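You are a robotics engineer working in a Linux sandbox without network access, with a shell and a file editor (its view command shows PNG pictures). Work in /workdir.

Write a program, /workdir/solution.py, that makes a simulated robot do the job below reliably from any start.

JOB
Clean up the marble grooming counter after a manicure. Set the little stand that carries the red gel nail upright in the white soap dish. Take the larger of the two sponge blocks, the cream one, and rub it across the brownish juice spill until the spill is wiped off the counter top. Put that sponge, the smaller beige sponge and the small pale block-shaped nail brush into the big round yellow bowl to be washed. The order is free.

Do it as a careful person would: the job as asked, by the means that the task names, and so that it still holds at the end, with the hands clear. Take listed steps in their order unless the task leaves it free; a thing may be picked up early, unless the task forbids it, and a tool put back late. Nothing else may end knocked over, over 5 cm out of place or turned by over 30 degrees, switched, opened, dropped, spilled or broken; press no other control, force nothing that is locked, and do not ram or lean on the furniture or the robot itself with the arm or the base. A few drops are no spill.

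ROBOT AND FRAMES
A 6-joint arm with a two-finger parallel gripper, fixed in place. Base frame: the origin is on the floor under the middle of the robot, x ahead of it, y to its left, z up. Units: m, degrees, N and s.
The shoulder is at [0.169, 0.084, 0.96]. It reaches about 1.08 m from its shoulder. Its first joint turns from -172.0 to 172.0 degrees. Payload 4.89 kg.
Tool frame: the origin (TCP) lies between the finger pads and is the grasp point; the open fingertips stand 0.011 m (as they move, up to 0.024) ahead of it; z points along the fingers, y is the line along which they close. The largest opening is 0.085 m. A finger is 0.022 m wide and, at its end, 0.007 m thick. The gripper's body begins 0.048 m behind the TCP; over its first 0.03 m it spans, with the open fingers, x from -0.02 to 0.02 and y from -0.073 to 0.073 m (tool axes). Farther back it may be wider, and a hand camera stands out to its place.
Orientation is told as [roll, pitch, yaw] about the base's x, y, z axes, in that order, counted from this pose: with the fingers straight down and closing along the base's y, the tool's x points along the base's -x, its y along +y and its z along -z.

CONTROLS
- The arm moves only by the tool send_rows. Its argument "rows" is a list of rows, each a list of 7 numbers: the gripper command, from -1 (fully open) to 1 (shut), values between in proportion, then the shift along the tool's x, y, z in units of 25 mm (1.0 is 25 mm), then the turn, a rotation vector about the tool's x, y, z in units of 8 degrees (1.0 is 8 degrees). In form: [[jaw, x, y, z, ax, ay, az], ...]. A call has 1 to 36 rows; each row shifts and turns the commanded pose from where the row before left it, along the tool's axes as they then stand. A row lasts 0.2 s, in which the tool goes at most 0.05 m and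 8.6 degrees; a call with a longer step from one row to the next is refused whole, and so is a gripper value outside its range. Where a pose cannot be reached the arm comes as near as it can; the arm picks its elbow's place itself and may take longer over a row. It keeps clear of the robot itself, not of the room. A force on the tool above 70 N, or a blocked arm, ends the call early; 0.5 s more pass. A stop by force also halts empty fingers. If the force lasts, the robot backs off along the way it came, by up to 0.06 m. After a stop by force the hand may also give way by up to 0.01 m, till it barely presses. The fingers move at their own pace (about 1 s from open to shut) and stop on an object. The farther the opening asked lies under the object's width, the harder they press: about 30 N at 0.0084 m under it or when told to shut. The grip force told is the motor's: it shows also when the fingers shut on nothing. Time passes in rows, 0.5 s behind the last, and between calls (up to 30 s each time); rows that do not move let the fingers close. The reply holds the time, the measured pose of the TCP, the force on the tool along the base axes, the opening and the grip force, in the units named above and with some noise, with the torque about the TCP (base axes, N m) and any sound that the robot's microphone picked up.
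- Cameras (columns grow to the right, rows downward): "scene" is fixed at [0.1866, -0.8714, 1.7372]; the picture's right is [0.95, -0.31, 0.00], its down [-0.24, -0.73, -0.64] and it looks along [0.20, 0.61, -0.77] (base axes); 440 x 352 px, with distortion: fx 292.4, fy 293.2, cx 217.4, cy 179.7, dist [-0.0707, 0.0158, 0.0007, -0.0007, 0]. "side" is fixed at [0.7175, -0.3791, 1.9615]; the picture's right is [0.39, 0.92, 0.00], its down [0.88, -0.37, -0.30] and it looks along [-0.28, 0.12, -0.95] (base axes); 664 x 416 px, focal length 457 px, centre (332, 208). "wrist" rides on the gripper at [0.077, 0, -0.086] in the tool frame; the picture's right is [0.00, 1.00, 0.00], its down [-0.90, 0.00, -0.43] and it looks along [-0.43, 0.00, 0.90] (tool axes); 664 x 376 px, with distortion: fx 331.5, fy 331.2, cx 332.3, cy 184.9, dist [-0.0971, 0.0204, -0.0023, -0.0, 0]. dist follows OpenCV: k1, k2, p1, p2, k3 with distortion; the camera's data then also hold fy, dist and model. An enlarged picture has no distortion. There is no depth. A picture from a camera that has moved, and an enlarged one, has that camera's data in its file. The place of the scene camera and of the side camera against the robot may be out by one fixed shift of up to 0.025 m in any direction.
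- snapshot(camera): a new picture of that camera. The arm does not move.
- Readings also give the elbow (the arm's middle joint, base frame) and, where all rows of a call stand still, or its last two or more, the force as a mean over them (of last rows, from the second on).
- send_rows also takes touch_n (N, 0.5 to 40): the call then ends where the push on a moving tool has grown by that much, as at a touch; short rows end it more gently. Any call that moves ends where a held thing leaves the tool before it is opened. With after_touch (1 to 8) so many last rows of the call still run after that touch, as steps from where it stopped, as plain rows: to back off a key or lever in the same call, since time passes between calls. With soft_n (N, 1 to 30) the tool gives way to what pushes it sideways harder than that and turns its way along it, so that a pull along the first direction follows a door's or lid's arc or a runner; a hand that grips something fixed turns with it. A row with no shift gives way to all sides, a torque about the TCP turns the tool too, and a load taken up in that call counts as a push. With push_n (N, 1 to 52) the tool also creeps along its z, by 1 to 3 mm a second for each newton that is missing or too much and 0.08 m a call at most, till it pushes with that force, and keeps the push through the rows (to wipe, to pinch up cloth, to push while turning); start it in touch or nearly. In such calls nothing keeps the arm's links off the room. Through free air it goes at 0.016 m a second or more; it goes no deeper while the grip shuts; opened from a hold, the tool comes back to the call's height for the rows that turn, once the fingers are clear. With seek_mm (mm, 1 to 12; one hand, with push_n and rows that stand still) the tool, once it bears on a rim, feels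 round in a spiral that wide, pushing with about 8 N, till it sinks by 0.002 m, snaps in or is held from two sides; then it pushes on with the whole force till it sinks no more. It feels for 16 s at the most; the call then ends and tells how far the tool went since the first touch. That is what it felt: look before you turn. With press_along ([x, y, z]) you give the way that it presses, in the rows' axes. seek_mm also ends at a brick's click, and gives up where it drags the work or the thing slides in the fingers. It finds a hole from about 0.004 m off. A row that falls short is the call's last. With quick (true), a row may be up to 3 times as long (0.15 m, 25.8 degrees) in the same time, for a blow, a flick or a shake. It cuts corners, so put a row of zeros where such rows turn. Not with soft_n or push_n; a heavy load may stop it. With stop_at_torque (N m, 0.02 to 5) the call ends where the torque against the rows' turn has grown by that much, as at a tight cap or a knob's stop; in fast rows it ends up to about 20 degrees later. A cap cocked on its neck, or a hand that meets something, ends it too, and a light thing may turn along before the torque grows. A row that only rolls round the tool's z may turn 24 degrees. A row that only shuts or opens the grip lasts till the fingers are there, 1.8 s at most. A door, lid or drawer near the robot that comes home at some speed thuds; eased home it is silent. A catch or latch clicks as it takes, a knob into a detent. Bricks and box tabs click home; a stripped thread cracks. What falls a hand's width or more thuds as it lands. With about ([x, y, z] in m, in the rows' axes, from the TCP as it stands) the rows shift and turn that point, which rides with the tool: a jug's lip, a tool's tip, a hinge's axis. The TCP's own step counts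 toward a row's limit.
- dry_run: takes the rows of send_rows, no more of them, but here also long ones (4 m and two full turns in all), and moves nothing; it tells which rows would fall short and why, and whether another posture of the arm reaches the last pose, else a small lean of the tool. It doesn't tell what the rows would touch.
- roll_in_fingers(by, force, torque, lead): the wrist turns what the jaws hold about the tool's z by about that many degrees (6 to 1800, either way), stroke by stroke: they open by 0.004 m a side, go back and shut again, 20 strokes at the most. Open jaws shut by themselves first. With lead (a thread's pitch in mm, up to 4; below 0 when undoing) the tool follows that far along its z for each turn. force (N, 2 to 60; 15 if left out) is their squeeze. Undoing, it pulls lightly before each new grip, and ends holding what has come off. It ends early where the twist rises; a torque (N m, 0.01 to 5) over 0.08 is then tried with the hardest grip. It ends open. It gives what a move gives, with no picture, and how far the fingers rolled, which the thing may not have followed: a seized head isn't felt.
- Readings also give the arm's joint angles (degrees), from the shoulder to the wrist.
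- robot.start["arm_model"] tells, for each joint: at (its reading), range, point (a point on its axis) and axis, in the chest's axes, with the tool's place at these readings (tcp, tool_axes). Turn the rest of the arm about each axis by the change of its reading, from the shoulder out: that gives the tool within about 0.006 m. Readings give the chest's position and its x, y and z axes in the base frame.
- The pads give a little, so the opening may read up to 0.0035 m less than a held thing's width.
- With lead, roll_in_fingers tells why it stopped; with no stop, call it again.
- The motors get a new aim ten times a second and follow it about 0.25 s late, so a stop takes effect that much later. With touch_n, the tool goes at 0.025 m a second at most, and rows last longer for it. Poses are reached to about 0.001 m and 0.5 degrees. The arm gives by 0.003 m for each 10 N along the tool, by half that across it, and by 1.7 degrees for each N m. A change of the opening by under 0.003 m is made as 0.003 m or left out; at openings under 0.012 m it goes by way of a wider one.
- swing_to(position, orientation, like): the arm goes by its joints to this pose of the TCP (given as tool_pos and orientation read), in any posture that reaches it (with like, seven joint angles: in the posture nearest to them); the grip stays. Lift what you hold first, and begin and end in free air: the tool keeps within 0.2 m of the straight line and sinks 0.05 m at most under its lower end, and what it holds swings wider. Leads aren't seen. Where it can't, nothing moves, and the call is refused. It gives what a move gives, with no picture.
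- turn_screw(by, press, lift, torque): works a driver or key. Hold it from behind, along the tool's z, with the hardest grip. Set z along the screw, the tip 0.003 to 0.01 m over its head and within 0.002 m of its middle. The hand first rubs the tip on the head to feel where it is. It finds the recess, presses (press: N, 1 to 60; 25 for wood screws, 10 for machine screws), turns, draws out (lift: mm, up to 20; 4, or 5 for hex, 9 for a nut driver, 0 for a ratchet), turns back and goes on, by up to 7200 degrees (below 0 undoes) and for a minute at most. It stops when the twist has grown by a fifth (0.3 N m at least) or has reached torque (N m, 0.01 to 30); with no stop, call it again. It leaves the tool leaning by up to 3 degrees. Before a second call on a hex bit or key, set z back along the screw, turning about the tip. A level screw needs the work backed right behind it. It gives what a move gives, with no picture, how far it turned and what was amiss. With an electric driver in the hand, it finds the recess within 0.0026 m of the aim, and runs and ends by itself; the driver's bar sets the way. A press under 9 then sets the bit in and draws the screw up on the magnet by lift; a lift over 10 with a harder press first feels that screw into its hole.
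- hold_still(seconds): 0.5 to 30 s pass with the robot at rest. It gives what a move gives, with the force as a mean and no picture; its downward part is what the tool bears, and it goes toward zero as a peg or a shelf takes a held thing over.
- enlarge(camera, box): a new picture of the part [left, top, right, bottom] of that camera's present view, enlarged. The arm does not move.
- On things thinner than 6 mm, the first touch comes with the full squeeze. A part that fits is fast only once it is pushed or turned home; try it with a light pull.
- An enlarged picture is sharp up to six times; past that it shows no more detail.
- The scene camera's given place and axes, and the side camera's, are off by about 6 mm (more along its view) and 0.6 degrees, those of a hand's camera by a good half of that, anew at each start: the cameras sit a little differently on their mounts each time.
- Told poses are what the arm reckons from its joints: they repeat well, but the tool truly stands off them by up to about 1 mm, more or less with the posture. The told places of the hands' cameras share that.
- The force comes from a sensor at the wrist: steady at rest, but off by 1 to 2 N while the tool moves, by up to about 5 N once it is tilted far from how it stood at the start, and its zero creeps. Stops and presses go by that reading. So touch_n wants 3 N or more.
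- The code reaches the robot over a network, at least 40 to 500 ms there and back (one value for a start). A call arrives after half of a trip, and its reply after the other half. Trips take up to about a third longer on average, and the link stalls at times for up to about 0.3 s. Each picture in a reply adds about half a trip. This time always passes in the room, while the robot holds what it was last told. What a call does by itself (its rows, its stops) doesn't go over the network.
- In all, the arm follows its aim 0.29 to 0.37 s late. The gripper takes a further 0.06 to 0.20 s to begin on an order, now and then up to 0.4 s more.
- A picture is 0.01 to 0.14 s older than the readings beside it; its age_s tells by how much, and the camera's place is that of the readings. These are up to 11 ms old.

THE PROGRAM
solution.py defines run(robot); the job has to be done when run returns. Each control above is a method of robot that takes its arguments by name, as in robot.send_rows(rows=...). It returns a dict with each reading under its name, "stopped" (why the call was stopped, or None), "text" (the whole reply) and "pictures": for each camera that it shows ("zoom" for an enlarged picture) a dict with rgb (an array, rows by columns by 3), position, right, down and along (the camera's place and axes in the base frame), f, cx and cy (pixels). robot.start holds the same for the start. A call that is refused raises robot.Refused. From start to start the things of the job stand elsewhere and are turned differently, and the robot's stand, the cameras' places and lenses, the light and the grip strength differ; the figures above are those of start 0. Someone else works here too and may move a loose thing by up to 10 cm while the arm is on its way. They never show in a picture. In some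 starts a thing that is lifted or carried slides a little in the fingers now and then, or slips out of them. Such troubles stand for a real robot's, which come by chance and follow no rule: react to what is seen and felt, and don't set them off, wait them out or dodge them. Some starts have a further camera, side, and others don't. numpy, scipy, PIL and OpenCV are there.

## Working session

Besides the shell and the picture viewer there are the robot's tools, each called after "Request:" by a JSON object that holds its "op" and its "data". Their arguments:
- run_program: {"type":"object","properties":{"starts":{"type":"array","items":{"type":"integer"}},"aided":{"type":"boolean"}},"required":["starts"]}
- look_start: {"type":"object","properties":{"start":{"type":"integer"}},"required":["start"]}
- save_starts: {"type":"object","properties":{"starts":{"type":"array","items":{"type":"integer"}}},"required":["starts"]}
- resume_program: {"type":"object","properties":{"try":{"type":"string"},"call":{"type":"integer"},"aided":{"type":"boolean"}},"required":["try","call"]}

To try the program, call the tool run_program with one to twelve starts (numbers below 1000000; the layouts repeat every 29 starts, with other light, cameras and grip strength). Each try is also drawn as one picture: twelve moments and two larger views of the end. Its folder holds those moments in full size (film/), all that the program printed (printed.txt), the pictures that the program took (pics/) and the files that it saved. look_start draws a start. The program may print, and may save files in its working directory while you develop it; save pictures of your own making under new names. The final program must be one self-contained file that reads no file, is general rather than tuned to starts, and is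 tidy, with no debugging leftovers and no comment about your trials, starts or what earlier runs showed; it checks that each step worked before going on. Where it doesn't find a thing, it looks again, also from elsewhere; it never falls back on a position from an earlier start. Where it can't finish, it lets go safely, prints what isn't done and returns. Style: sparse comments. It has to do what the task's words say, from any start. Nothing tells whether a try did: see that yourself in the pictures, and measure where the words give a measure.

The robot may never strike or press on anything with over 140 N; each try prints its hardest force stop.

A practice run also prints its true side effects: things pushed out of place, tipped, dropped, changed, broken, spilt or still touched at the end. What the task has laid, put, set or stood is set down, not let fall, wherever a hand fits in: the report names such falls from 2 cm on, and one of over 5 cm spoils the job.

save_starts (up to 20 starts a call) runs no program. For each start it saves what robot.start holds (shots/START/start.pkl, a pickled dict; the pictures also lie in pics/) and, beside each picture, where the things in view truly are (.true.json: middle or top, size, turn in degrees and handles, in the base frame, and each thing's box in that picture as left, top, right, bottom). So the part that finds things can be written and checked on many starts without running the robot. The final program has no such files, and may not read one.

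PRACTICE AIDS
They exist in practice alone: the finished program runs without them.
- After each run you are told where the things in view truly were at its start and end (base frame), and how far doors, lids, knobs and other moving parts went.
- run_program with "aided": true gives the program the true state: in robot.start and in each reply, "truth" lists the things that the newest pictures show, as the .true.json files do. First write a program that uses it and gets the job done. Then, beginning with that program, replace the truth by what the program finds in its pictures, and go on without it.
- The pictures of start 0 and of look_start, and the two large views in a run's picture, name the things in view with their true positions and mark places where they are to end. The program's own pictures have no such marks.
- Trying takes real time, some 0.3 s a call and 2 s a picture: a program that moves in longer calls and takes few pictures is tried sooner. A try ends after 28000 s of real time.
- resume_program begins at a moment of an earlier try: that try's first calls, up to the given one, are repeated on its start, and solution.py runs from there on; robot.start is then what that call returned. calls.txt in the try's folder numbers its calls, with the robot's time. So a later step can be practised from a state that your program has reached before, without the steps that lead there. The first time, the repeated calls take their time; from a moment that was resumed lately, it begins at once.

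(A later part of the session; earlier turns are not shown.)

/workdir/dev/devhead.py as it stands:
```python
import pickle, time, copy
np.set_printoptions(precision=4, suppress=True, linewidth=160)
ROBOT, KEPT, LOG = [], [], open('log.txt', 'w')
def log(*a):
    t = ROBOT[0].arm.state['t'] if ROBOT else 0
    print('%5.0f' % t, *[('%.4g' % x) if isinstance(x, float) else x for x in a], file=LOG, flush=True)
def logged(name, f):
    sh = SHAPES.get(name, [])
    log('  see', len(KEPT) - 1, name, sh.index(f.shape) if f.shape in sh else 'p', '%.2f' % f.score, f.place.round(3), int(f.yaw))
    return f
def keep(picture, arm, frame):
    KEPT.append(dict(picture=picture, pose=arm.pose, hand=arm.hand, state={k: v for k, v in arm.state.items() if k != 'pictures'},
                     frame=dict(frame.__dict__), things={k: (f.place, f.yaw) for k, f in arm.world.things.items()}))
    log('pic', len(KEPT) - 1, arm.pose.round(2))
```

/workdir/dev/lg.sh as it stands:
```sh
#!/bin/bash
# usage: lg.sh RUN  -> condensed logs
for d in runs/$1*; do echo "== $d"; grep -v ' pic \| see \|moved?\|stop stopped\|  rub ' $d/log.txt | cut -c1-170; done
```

Request:
{"op": "run_program", "data": {"starts": [15,29,32,34,35,38,39,41]}}

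```text
start 15: the program ran to its end; ended at 378 s after 197 calls; force stops 0; side effects: none; picture: runs/018_start15/film.png
truly, at the start (base frame, m): gel nail stand middle [0.515, -0.214, 0.856], turned 84.0 degrees; soap dish top [0.233, -0.488, 0.845], turned -45.0 degrees; face sponge middle [0.53, -0.672, 0.855]; spinbowl top [0.75, -0.042, 0.844], turned -45.0 degrees; makeup sponge middle [0.495, -0.283, 0.854]; nail brush middle [0.556, -0.418, 0.846], turned 80.0 degrees; flosser wand middle [0.541, -0.499, 1.056], turned -135.0 degrees; soap dish middle [0.233, -0.488, 0.863], turned -45.0 degrees
truly, at the end (base frame, m): gel nail stand middle [0.233, -0.49, 0.86], turned 78.0 degrees; soap dish top [0.233, -0.488, 0.845], turned -45.0 degrees; face sponge middle [0.742, -0.072, 0.859]; spinbowl top [0.75, -0.042, 0.844], turned -45.0 degrees; makeup sponge middle [0.74, 0.003, 0.858]; nail brush middle [0.779, -0.02, 0.85], turned 75.0 degrees; soap dish middle [0.233, -0.488, 0.863], turned -45.0 degrees; hair dryer middle [0.254, -0.656, 0.882], turned 175.0 degrees; hair dryer switch middle [0.21, -0.69, 0.882], turned to -0.0 degrees (shut 0.0, open 50.0); hairbrush middle [0.043, -0.651, 0.86], turned -130.0 degrees; flosser hose middle [0.518, -0.576, 0.918]; flosser wand middle [0.541, -0.499, 1.056], turned -135.0 degrees; flosser dial middle [0.559, -0.474, 0.89], turned to 0.0 degrees (shut 0.0, open 180.0); creams drawer middle [0.235, -0.64, 0.65], slid to 0.0 (shut 0.0, open 0.343); water flosser middle [0.608, -0.523, 0.929], turned -135.0 degrees; gel nail stand middle [0.559, -0.177, 0.856], turned -123.0 degrees
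truly, parts that move: nail lamp button slides from 0 (shut) to 3 (open) mm: -0 at the start, -0 to -0 on the way, -0 at the end; flosser dial turns from 0 (shut) to 180 (open) degrees: 0 at the start, 0 to 0 on the way, 0 at the end; demister switch turns from 0 (shut) to 50 (open) degrees: -0 at the start, -0 to -0 on the way, -0 at the end; hair dryer switch turns from 0 (shut) to 50 (open) degrees: -0 at the start, -0 to -0 on the way, -0 at the end; roller heater switch turns from 0 (shut) to 50 (open) degrees: -0 at the start, -0 to -0 on the way, -0 at the end; roller heater lid turns from 0 (shut) to 105 (open) degrees: -0 at the start, -0 to -0 on the way, -0 at the end; wax warmer dial turns from 0 (shut) to 180 (open) degrees: 0 at the start, 0 to 0 on the way, 0 at the end; wax warmer lid turns from 0 (shut) to 105 (open) degrees: -0 at the start, -0 to -0 on the way, -0 at the end
All done.

start 29: the program ran to its end; ended at 476 s after 228 calls; force stops 0; side effects: none; picture: runs/018_start29/film.png
truly, at the start (base frame, m): gel nail stand middle [0.803, -0.247, 0.856], turned 171.0 degrees; soap dish top [0.234, -0.559, 0.845], turned -45.0 degrees; face sponge middle [0.531, -0.742, 0.855]; spinbowl top [0.75, -0.113, 0.844], turned -45.0 degrees; makeup sponge middle [0.495, -0.353, 0.854]; nail brush middle [0.41, -0.348, 0.846], turned -126.0 degrees
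truly, at the end (base frame, m): gel nail stand middle [0.233, -0.562, 0.86], turned 138.0 degrees; soap dish top [0.234, -0.559, 0.845], turned -45.0 degrees; face sponge middle [0.77, -0.132, 0.859]; spinbowl top [0.75, -0.113, 0.844], turned -45.0 degrees; makeup sponge middle [0.705, -0.111, 0.858]; nail brush middle [0.749, -0.076, 0.85], turned -125.0 degrees; soap dish middle [0.234, -0.559, 0.863], turned -45.0 degrees; hair dryer middle [0.254, -0.727, 0.882], turned 175.0 degrees; hair dryer switch middle [0.21, -0.761, 0.882], turned to -0.0 degrees (shut 0.0, open 50.0); flosser hose middle [0.519, -0.646, 0.918]; hairbrush middle [0.044, -0.722, 0.86], turned -130.0 degrees; flosser wand middle [0.541, -0.569, 1.056], turned -135.0 degrees; flosser dial middle [0.559, -0.545, 0.89], turned to 0.0 degrees (shut 0.0, open 180.0); creams drawer middle [0.235, -0.711, 0.65], slid to 0.0 (shut 0.0, open 0.343); water flosser middle [0.608, -0.594, 0.929], turned -135.0 degrees; gel nail stand middle [0.559, -0.247, 0.856], turned -123.0 degrees
truly, parts that move: flosser dial turns from 0 (shut) to 180 (open) degrees: 0 at the start, 0 to 0 on the way, 0 at the end; demister switch turns from 0 (shut) to 50 (open) degrees: -0 at the start, -0 to -0 on the way, -0 at the end; nail lamp button slides from 0 (shut) to 3 (open) mm: -0 at the start, -0 to -0 on the way, -0 at the end; hair dryer switch turns from 0 (shut) to 50 (open) degrees: -0 at the start, -0 to -0 on the way, -0 at the end; roller heater switch turns from 0 (shut) to 50 (open) degrees: -0 at the start, -0 to -0 on the way, -0 at the end; roller heater lid turns from 0 (shut) to 105 (open) degrees: -0 at the start, -0 to -0 on the way, -0 at the end; towel warmer dial turns from 0 (shut) to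 180 (open) degrees: 0 at the start, 0 to 0 on the way, 0 at the end; towel warmer door turns from 0 (shut) to 105 (open) degrees: 0 at the start, 0 to 0 on the way, 0 at the end
All done.

start 32: the program ran to its end; ended at 345 s after 206 calls; force stops 0; side effects: none; picture: runs/018_start32/film.png
truly, at the start (base frame, m): gel nail stand middle [0.783, 0.058, 0.856], turned 88.0 degrees; soap dish top [0.34, -0.452, 0.845], turned -45.0 degrees; face sponge middle [0.637, -0.636, 0.855]; spinbowl top [0.856, -0.007, 0.844], turned -45.0 degrees; makeup sponge middle [0.601, -0.247, 0.854]; nail brush middle [0.598, -0.341, 0.846], turned 96.0 degrees; soap dish middle [0.34, -0.452, 0.863], turned -45.0 degrees; hair dryer switch middle [0.316, -0.655, 0.882], turned to -0.0 degrees (shut 0.0, open 50.0); flosser wand middle [0.647, -0.463, 1.056], turned -135.0 degrees; hair dryer middle [0.36, -0.621, 0.882], turned 175.0 degrees
truly, at the end (base frame, m): gel nail stand middle [0.336, -0.453, 0.86], turned -118.0 degrees; soap dish top [0.34, -0.452, 0.845], turned -45.0 degrees; face sponge middle [0.853, 0.02, 0.859]; spinbowl top [0.856, -0.007, 0.844], turned -45.0 degrees; makeup sponge middle [0.877, -0.045, 0.858]; nail brush middle [0.836, -0.038, 0.85], turned 95.0 degrees; soap dish middle [0.34, -0.452, 0.863], turned -45.0 degrees; hair dryer middle [0.36, -0.621, 0.882], turned 175.0 degrees; flosser hose middle [0.625, -0.54, 0.918]; hairbrush middle [0.15, -0.616, 0.86], turned -130.0 degrees; flosser wand middle [0.647, -0.463, 1.056], turned -135.0 degrees; flosser dial middle [0.665, -0.439, 0.89], turned to 0.0 degrees (shut 0.0, open 180.0); creams drawer middle [0.341, -0.605, 0.65], slid to 0.0 (shut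 0.0, open 0.343); water flosser middle [0.714, -0.488, 0.929], turned -135.0 degrees; hair dryer cord middle [0.351, -0.842, 0.855]; demister switch middle [0.697, -0.668, 1.125], turned to -0.0 degrees (shut 0.0, open 50.0)
truly, parts that move: hair dryer switch turns from 0 (shut) to 50 (open) degrees: -0 at the start, -0 to -0 on the way, -0 at the end; demister switch turns from 0 (shut) to 50 (open) degrees: -0 at the start, -0 to -0 on the way, -0 at the end; flosser dial turns from 0 (shut) to 180 (open) degrees: 0 at the start, 0 to 0 on the way, 0 at the end; nail lamp button slides from 0 (shut) to 3 (open) mm: -0 at the start, -0 to -0 on the way, -0 at the end; roller heater switch turns from 0 (shut) to 50 (open) degrees: -0 at the start, -0 to -0 on the way, -0 at the end; roller heater lid turns from 0 (shut) to 105 (open) degrees: -0 at the start, -0 to -0 on the way, -0 at the end; curlers drawer slides from 0 (shut) to 343 (open) mm: 0 at the start, 0 to 0 on the way, 0 at the end; creams drawer slides from 0 (shut) to 343 (open) mm: 0 at the start, 0 to 0 on the way, 0 at the end
All done.

start 34: the program ran to its end; ended at 436 s after 236 calls; force stops 0; side effects: none; picture: runs/018_start34/film.png
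truly, at the start (base frame, m): gel nail stand middle [0.877, -0.048, 0.856], turned 105.0 degrees; soap dish top [0.269, -0.453, 0.845], turned -45.0 degrees; face sponge middle [0.566, -0.636, 0.855]; spinbowl top [0.785, -0.007, 0.844], turned -45.0 degrees; makeup sponge middle [0.53, -0.248, 0.854]; nail brush middle [0.552, -0.339, 0.846], turned -66.0 degrees; gel nail stand middle [0.594, -0.141, 0.856], turned -123.0 degrees
truly, at the end (base frame, m): gel nail stand middle [0.268, -0.454, 0.86], turned 78.0 degrees; soap dish top [0.269, -0.453, 0.845], turned -45.0 degrees; face sponge middle [0.787, -0.006, 0.859]; spinbowl top [0.762, 0.003, 0.844], turned -47.0 degrees; makeup sponge middle [0.719, -0.016, 0.858]; nail brush middle [0.746, 0.035, 0.85], turned -97.0 degrees; soap dish middle [0.269, -0.453, 0.863], turned -45.0 degrees; hair dryer switch middle [0.245, -0.655, 0.882], turned to -0.0 degrees (shut 0.0, open 50.0); hair dryer middle [0.289, -0.621, 0.882], turned 175.0 degrees; hairbrush middle [0.079, -0.616, 0.86], turned -130.0 degrees; flosser hose middle [0.554, -0.541, 0.918]; flosser wand middle [0.576, -0.463, 1.056], turned -135.0 degrees; flosser dial middle [0.594, -0.439, 0.89], turned to 0.0 degrees (shut 0.0, open 180.0); creams drawer middle [0.27, -0.605, 0.65], slid to 0.0 (shut 0.0, open 0.343); water flosser middle [0.643, -0.488, 0.929], turned -135.0 degrees; gel nail stand middle [0.594, -0.141, 0.856], turned -123.0 degrees
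truly, parts that move: flosser dial turns from 0 (shut) to 180 (open) degrees: 0 at the start, 0 to 0 on the way, 0 at the end; demister switch turns from 0 (shut) to 50 (open) degrees: -0 at the start, -0 to -0 on the way, -0 at the end; nail lamp button slides from 0 (shut) to 3 (open) mm: -0 at the start, -0 to -0 on the way, -0 at the end; hair dryer switch turns from 0 (shut) to 50 (open) degrees: -0 at the start, -0 to -0 on the way, -0 at the end; roller heater switch turns from 0 (shut) to 50 (open) degrees: -0 at the start, -0 to -0 on the way, -0 at the end; towel warmer dial turns from 0 (shut) to 180 (open) degrees: 0 at the start, 0 to 0 on the way, 0 at the end; roller heater lid turns from 0 (shut) to 105 (open) degrees: -0 at the start, -0 to -0 on the way, -0 at the end; wax warmer dial turns from 0 (shut) to 180 (open) degrees: 0 at the start, 0 to 0 on the way, 0 at the end
All done.

start 35: the program ran to its end; ended at 486 s after 249 calls; force stops 0; side effects: none; picture: runs/018_start35/film.png
truly, at the start (base frame, m): gel nail stand middle [0.701, -0.002, 0.856], turned 70.0 degrees; soap dish top [0.127, -0.523, 0.845], turned -45.0 degrees; face sponge middle [0.425, -0.707, 0.855]; spinbowl top [0.643, -0.078, 0.844], turned -45.0 degrees; makeup sponge middle [0.389, -0.318, 0.854]; nail brush middle [0.473, -0.445, 0.846], turned 40.0 degrees; soap dish middle [0.127, -0.523, 0.863], turned -45.0 degrees; hair dryer switch middle [0.104, -0.726, 0.882], turned to -0.0 degrees (shut 0.0, open 50.0); hair dryer middle [0.148, -0.692, 0.882], turned 175.0 degrees; flosser wand middle [0.435, -0.534, 1.056], turned -135.0 degrees; hairbrush middle [-0.062, -0.686, 0.86], turned -130.0 degrees
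truly, at the end (base frame, m): gel nail stand middle [0.128, -0.523, 0.86], turned 76.0 degrees; soap dish top [0.127, -0.523, 0.845], turned -45.0 degrees; face sponge middle [0.632, -0.121, 0.859]; spinbowl top [0.627, -0.098, 0.844], turned -46.0 degrees; makeup sponge middle [0.65, -0.059, 0.858]; nail brush middle [0.598, -0.069, 0.85], turned 46.0 degrees; soap dish middle [0.127, -0.523, 0.863], turned -45.0 degrees; hair dryer middle [0.148, -0.692, 0.882], turned 175.0 degrees; flosser hose middle [0.413, -0.611, 0.918]; flosser wand middle [0.435, -0.534, 1.056], turned -135.0 degrees; flosser dial middle [0.453, -0.509, 0.89], turned to 0.0 degrees (shut 0.0, open 180.0); water flosser middle [0.502, -0.558, 0.929], turned -135.0 degrees; hairbrush middle [-0.062, -0.686, 0.86], turned -130.0 degrees; creams drawer middle [0.129, -0.676, 0.65], slid to 0.0 (shut 0.0, open 0.343); water flosser plug middle [0.536, -0.72, 0.97], turned -135.0 degrees; demister switch middle [0.485, -0.739, 1.125], turned to -0.0 degrees (shut 0.0, open 50.0)
truly, parts that move: hair dryer switch turns from 0 (shut) to 50 (open) degrees: -0 at the start, -0 to -0 on the way, -0 at the end; flosser dial turns from 0 (shut) to 180 (open) degrees: 0 at the start, 0 to 0 on the way, 0 at the end; demister switch turns from 0 (shut) to 50 (open) degrees: -0 at the start, -0 to -0 on the way, -0 at the end; nail lamp button slides from 0 (shut) to 3 (open) mm: -0 at the start, -0 to -0 on the way, -0 at the end; roller heater switch turns from 0 (shut) to 50 (open) degrees: -0 at the start, -0 to -0 on the way, -0 at the end; roller heater lid turns from 0 (shut) to 105 (open) degrees: -0 at the start, -0 to -0 on the way, -0 at the end; wax warmer lid turns from 0 (shut) to 105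 (open) degrees: -0 at the start, -0 to -0 on the way, -0 at the end; wax warmer dial turns from 0 (shut) to 180 (open) degrees: 0 at the start, 0 to 0 on the way, 0 at the end
All done.

start 38: the program ran to its end; ended at 391 s after 222 calls; force stops 0; side effects: none; picture: runs/018_start38/film.png
truly, at the start (base frame, m): gel nail stand middle [0.692, -0.054, 0.856], turned -95.0 degrees; soap dish top [0.269, -0.452, 0.845], turned -45.0 degrees; face sponge middle [0.566, -0.636, 0.855]; spinbowl top [0.792, -0.002, 0.844], turned -45.0 degrees; makeup sponge middle [0.53, -0.247, 0.854]; nail brush middle [0.578, -0.416, 0.846], turned 20.0 degrees; flosser wand middle [0.577, -0.463, 1.056], turned -135.0 degrees; demister switch middle [0.626, -0.668, 1.125], turned to -0.0 degrees (shut 0.0, open 50.0); flosser hose middle [0.554, -0.54, 0.918]; flosser dial middle [0.595, -0.439, 0.89], turned to 0.0 degrees (shut 0.0, open 180.0); soap dish middle [0.269, -0.452, 0.863], turned -45.0 degrees
truly, at the end (base frame, m): gel nail stand middle [0.268, -0.454, 0.86], turned -102.0 degrees; soap dish top [0.269, -0.452, 0.845], turned -45.0 degrees; face sponge middle [0.778, -0.021, 0.859]; spinbowl top [0.792, -0.002, 0.844], turned -45.0 degrees; makeup sponge middle [0.829, 0.024, 0.858]; nail brush middle [0.779, 0.039, 0.85], turned 20.0 degrees; soap dish middle [0.269, -0.452, 0.863], turned -45.0 degrees; hair dryer switch middle [0.245, -0.655, 0.882], turned to -0.0 degrees (shut 0.0, open 50.0); hair dryer middle [0.289, -0.621, 0.882], turned 175.0 degrees; hairbrush middle [0.079, -0.616, 0.86], turned -130.0 degrees; flosser hose middle [0.554, -0.54, 0.918]; flosser wand middle [0.577, -0.463, 1.056], turned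 -135.0 degrees; creams drawer middle [0.271, -0.605, 0.65], slid to 0.0 (shut 0.0, open 0.343); flosser dial middle [0.595, -0.439, 0.89], turned to 0.0 degrees (shut 0.0, open 180.0); hair dryer cord middle [0.28, -0.842, 0.855]; water flosser middle [0.644, -0.488, 0.929], turned -135.0 degrees
truly, parts that move: demister switch turns from 0 (shut) to 50 (open) degrees: -0 at the start, -0 to -0 on the way, -0 at the end; flosser dial turns from 0 (shut) to 180 (open) degrees: 0 at the start, 0 to 0 on the way, 0 at the end; hair dryer switch turns from 0 (shut) to 50 (open) degrees: -0 at the start, -0 to -0 on the way, -0 at the end; nail lamp button slides from 0 (shut) to 3 (open) mm: -0 at the start, -0 to -0 on the way, -0 at the end; towel warmer dial turns from 0 (shut) to 180 (open) degrees: 0 at the start, 0 to 0 on the way, 0 at the end; roller heater lid turns from 0 (shut) to 105 (open) degrees: -0 at the start, -0 to -0 on the way, -0 at the end; roller heater switch turns from 0 (shut) to 50 (open) degrees: -0 at the start, -0 to -0 on the way, -0 at the end; wax warmer dial turns from 0 (shut) to 180 (open) degrees: 0 at the start, 0 to 0 on the way, 0 at the end
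All done.

start 39: the program ran to its end; ended at 475 s after 278 calls; force stops 0; side effects: none; picture: runs/018_start39/film.png
truly, at the start (base frame, m): gel nail stand middle [0.759, -0.096, 0.856], turned -79.0 degrees; soap dish top [0.198, -0.452, 0.845], turned -45.0 degrees; face sponge middle [0.495, -0.636, 0.855]; spinbowl top [0.714, -0.007, 0.844], turned -45.0 degrees; makeup sponge middle [0.46, -0.247, 0.854]; nail brush middle [0.413, -0.307, 0.846], turned -149.0 degrees; gel nail stand middle [0.523, -0.141, 0.856], turned -123.0 degrees; nail lamp button middle [0.679, -0.297, 0.932], slid to -0.0 (shut 0.0, open 0.003); drip bowl middle [0.714, -0.007, 0.884], turned -45.0 degrees
truly, at the end (base frame, m): gel nail stand middle [0.199, -0.454, 0.86], turned -105.0 degrees; soap dish top [0.198, -0.452, 0.845], turned -45.0 degrees; face sponge middle [0.722, -0.005, 0.859]; spinbowl top [0.703, 0.016, 0.844], turned -44.0 degrees; makeup sponge middle [0.699, 0.06, 0.858]; nail brush middle [0.666, 0.012, 0.85], turned -144.0 degrees; soap dish middle [0.198, -0.452, 0.863], turned -45.0 degrees; hair dryer middle [0.219, -0.621, 0.882], turned 175.0 degrees; hair dryer switch middle [0.175, -0.655, 0.882], turned to -0.0 degrees (shut 0.0, open 50.0); flosser hose middle [0.483, -0.54, 0.918]; flosser wand middle [0.506, -0.463, 1.056], turned -135.0 degrees; flosser dial middle [0.524, -0.439, 0.89], turned to 0.0 degrees (shut 0.0, open 180.0); water flosser middle [0.573, -0.488, 0.929], turned -135.0 degrees; hairbrush middle [0.008, -0.616, 0.86], turned -130.0 degrees; water flosser plug middle [0.607, -0.649, 0.97], turned -135.0 degrees; demister switch middle [0.555, -0.668, 1.125], turned to -0.0 degrees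 (shut 0.0, open 50.0)
truly, parts that move: nail lamp button slides from 0 (shut) to 3 (open) mm: -0 at the start, -0 to -0 on the way, -0 at the end; flosser dial turns from 0 (shut) to 180 (open) degrees: 0 at the start, 0 to 0 on the way, 0 at the end; demister switch turns from 0 (shut) to 50 (open) degrees: -0 at the start, -0 to -0 on the way, -0 at the end; hair dryer switch turns from 0 (shut) to 50 (open) degrees: -0 at the start, -0 to -0 on the way, -0 at the end; third brown hair serum pump slides from 0 (shut) to 13 (open) mm: -0 at the start, -0 to -0 on the way, -0 at the end; roller heater switch turns from 0 (shut) to 50 (open) degrees: -0 at the start, -0 to -0 on the way, -0 at the end; roller heater lid turns from 0 (shut) to 105 (open) degrees: -0 at the start, -0 to -0 on the way, -0 at the end; towel warmer dial turns from 0 (shut) to 180 (open) degrees: 0 at the start, 0 to 0 on the way, 0 at the end
All done.

start 41: the program ran to its end; ended at 392 s after 192 calls; force stops 0; side effects: none; picture: runs/018_start41/film.png
truly, at the start (base frame, m): gel nail stand middle [0.756, -0.041, 0.856], turned -37.0 degrees; soap dish top [0.375, -0.488, 0.845], turned -45.0 degrees; face sponge middle [0.672, -0.672, 0.855]; spinbowl top [0.891, -0.042, 0.844], turned -45.0 degrees; makeup sponge middle [0.637, -0.283, 0.854]; nail brush middle [0.702, -0.424, 0.846], turned -73.0 degrees
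truly, at the end (base frame, m): gel nail stand middle [0.375, -0.489, 0.86], turned -30.0 degrees; soap dish top [0.375, -0.488, 0.845], turned -45.0 degrees; face sponge middle [0.897, -0.064, 0.859]; spinbowl top [0.89, -0.042, 0.844], turned -45.0 degrees; makeup sponge middle [0.887, 0.005, 0.858]; nail brush middle [0.852, -0.017, 0.85], turned -80.0 degrees; soap dish middle [0.375, -0.488, 0.863], turned -45.0 degrees; hair dryer switch middle [0.351, -0.69, 0.882], turned to -0.0 degrees (shut 0.0, open 50.0); hair dryer middle [0.396, -0.656, 0.882], turned 175.0 degrees; hairbrush middle [0.185, -0.651, 0.86], turned -130.0 degrees; flosser hose middle [0.66, -0.576, 0.918]; flosser wand middle [0.683, -0.498, 1.056], turned -135.0 degrees; flosser dial middle [0.701, -0.474, 0.89], turned to 0.0 degrees (shut 0.0, open 180.0); creams drawer middle [0.377, -0.64, 0.65], slid to 0.0 (shut 0.0, open 0.343); water flosser middle [0.75, -0.523, 0.929], turned -135.0 degrees; hair dryer cord middle [0.386, -0.878, 0.855]
truly, parts that move: demister switch turns from 0 (shut) to 50 (open) degrees: -0 at the start, -0 to -0 on the way, -0 at the end; flosser dial turns from 0 (shut) to 180 (open) degrees: 0 at the start, 0 to 0 on the way, 0 at the end; hair dryer switch turns from 0 (shut) to 50 (open) degrees: -0 at the start, -0 to -0 on the way, -0 at the end; nail lamp button slides from 0 (shut) to 3 (open) mm: -0 at the start, -0 to -0 on the way, -0 at the end; roller heater lid turns from 0 (shut) to 105 (open) degrees: -0 at the start, -0 to -0 on the way, -0 at the end; roller heater switch turns from 0 (shut) to 50 (open) degrees: -0 at the start, -0 to -0 on the way, -0 at the end; towel warmer dial turns from 0 (shut) to 180 (open) degrees: 0 at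 the start, 0 to 0 on the way, 0 at the end; curlers drawer slides from 0 (shut) to 343 (open) mm: 0 at the start, 0 to 0 on the way, 0 at the end
All done.
```

```bash
cd /workdir; dev/lg.sh 018 | grep '==\|MISHAP\|slid\|left [1-9]\|wipe' | cut -c1-110; dev/lg.sh 018 | grep ' set ' | sed 's/\[/ /g;s/\]/ /g' | awk '{n=NF; printf "%s:%s ", $3, $(n-6)} END {print ""}'
```

```text
== runs/018_start15
  294 wipe True [-0.0462 -0.1683  0.035  -5.2     0.      0.1   ] [-0.0007 -0.0006  0.0023  0.2     0.2    -0.
== runs/018_start29
  128 MISHAP brush it slipped out of the fingers [   0.0714   -0.059     0.1386 -171.        0.1      -0.4   ]
  274 MISHAP stand the grip missed [   0.399    -0.2656    0.0374 -158.2      14.8      -0.2   ] 0.0389 0.1
  387 wipe True [-0.0858 -0.1657  0.0334 -4.8     0.     -0.3   ] [-0.0002 -0.0007  0.0016  0.1    -0.     -0.
== runs/018_start32
  209 MISHAP stand the dish stands elsewhere [ -0.0273  -0.2168   0.1717 -74.9     29.9      0.3   ] 0.0133 37
  267 wipe True [ 0.071  -0.1708  0.0346 -5.      0.1    -0.5   ] [ 0.0005 -0.0009  0.0026 -0.3    -0.1    -0.
== runs/018_start34
  250 slid [ 0.0003 -0.0002 -0.0014  0.1661  0.1     0.    ] [-0.1, -1.1, -0.2]
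  358 wipe True [ 0.0049 -0.1679  0.0341 -5.      0.     -0.3   ] [-0.0003  0.0003  0.0017  0.2    -0.1    -0.
== runs/018_start35
  222 MISHAP stand it lies elsewhere [ 0.5315 -0.1114  0.1056  9.     30.     -0.    ] 0.0481 0.2
  240 MISHAP stand it lies elsewhere [ 0.5322 -0.1191  0.1054 -0.7    30.3     0.1   ] 0.0476 0.2
  260 MISHAP stand it lies elsewhere [ 0.531  -0.1095  0.1047 12.2    30.     -0.2   ] 0.0481 0.1
  291 slid [-0.001   0.0001  0.0004 -0.4159 -0.1     0.    ] [-0.1, 1.7, 0.2]
  403 wipe True [ -0.1639  -0.1578   0.0341 -20.      -4.9     -0.3   ] [-0.0005 -0.0003  0.002  -0.1     0.2 
== runs/018_start38
  218 MISHAP stand the grip missed [  0.4485  -0.0989   0.038  -21.4    -24.9      0.2   ] 0.0416 0.1
  303 wipe True [ 0.0058 -0.1683  0.0332 -4.6     0.2    -0.1   ] [ 0.0007 -0.0003  0.0018 -0.2     0.     -0.
  321 left 46 0 unseen 967
  323 left 43 43 unseen 0
  329 wipe True [ 0.0338 -0.0821  0.0332 -4.8     0.2    -0.1   ] [-0.0004 -0.0007  0.0015  0.2     0.1     0.
== runs/018_start39
  247 slid [-0.      0.0001  0.0003 -0.1814  0.2    -0.3   ] [0.1, 0.3, -0.7]
  394 wipe True [-0.0444 -0.1687  0.0331 -5.2    -0.2    -0.1   ] [-0.0006 -0.0005  0.0024  0.1     0.3     0.
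== runs/018_start41
  310 wipe True [ 0.0545 -0.1648  0.0366 -4.9    -0.1    -7.9   ] [ 0.0003 -0.      0.0013  0.1    -0.1    -0.
brush:0.0007 small:-0.0025 stand:-0.001 large:-0.0019 brush:0.0028 small:-0.0037 stand:-0.0017 large:-0.0003 brush:0.0005 small:-0.0047 stand:-0.0013 large:-0.0009 brush:0.001 small:-0.0047 stand:-0.0011 large:-0.0011 brush:0.0011 small:-0.0007 stand:-0.0014 large:-0.0022 brush:0.0014 small:-0.0018 stand:0.0047 large:-0.001 brush:0.0009 small:-0.0031 stand:-0.0003 stand:-0.0012 large:-0.0011 brush:0.0008 small:-0.0021 stand:-0.001 large:0.0017 
```

```bash
cd /workdir; wc -l src/*.py; cat dev/build.py; cat dev/lg.sh
```

```text
   77 src/00_head.py
  168 src/10_view.py
  235 src/20_find.py
  275 src/30_world.py
   77 src/40_arm.py
  208 src/45_eyes.py
  214 src/48_plan.py
  220 src/50_job.py
 1474 total
import glob,re,sys
parts=[open(f).read().strip('\n') for f in sorted(glob.glob('src/*.py'))]
if 'final' in sys.argv:
    out=[]
    for l in '\n\n\n'.join(parts).split('\n'):
        if l.endswith('# DEV'):
            m=re.match(r'(\s*)return logged\(name, (.*)\)  # DEV',l)
            if m: out.append(f'{m[1]}return {m[2]}')
        else: out.append(l)
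    open('solution.py','w').write('\n'.join(out)+'\n')
else:
    parts.insert(1,open('dev/devhead.py').read())
    open('solution.py','w').write('\n\n\n'.join(parts)+'\n')
if 'drop' in sys.argv:
    open('solution.py','a').write('\nDROP=%r\n'%(sys.argv[sys.argv.index('drop')+1].split(','),)+open('dev/drop.py').read())
#!/bin/bash
# usage: lg.sh RUN  -> condensed logs
for d in runs/$1*; do echo "== $d"; grep -v ' pic \| see \|moved?\|stop stopped\|  rub ' $d/log.txt | cut -c1-170; done
```

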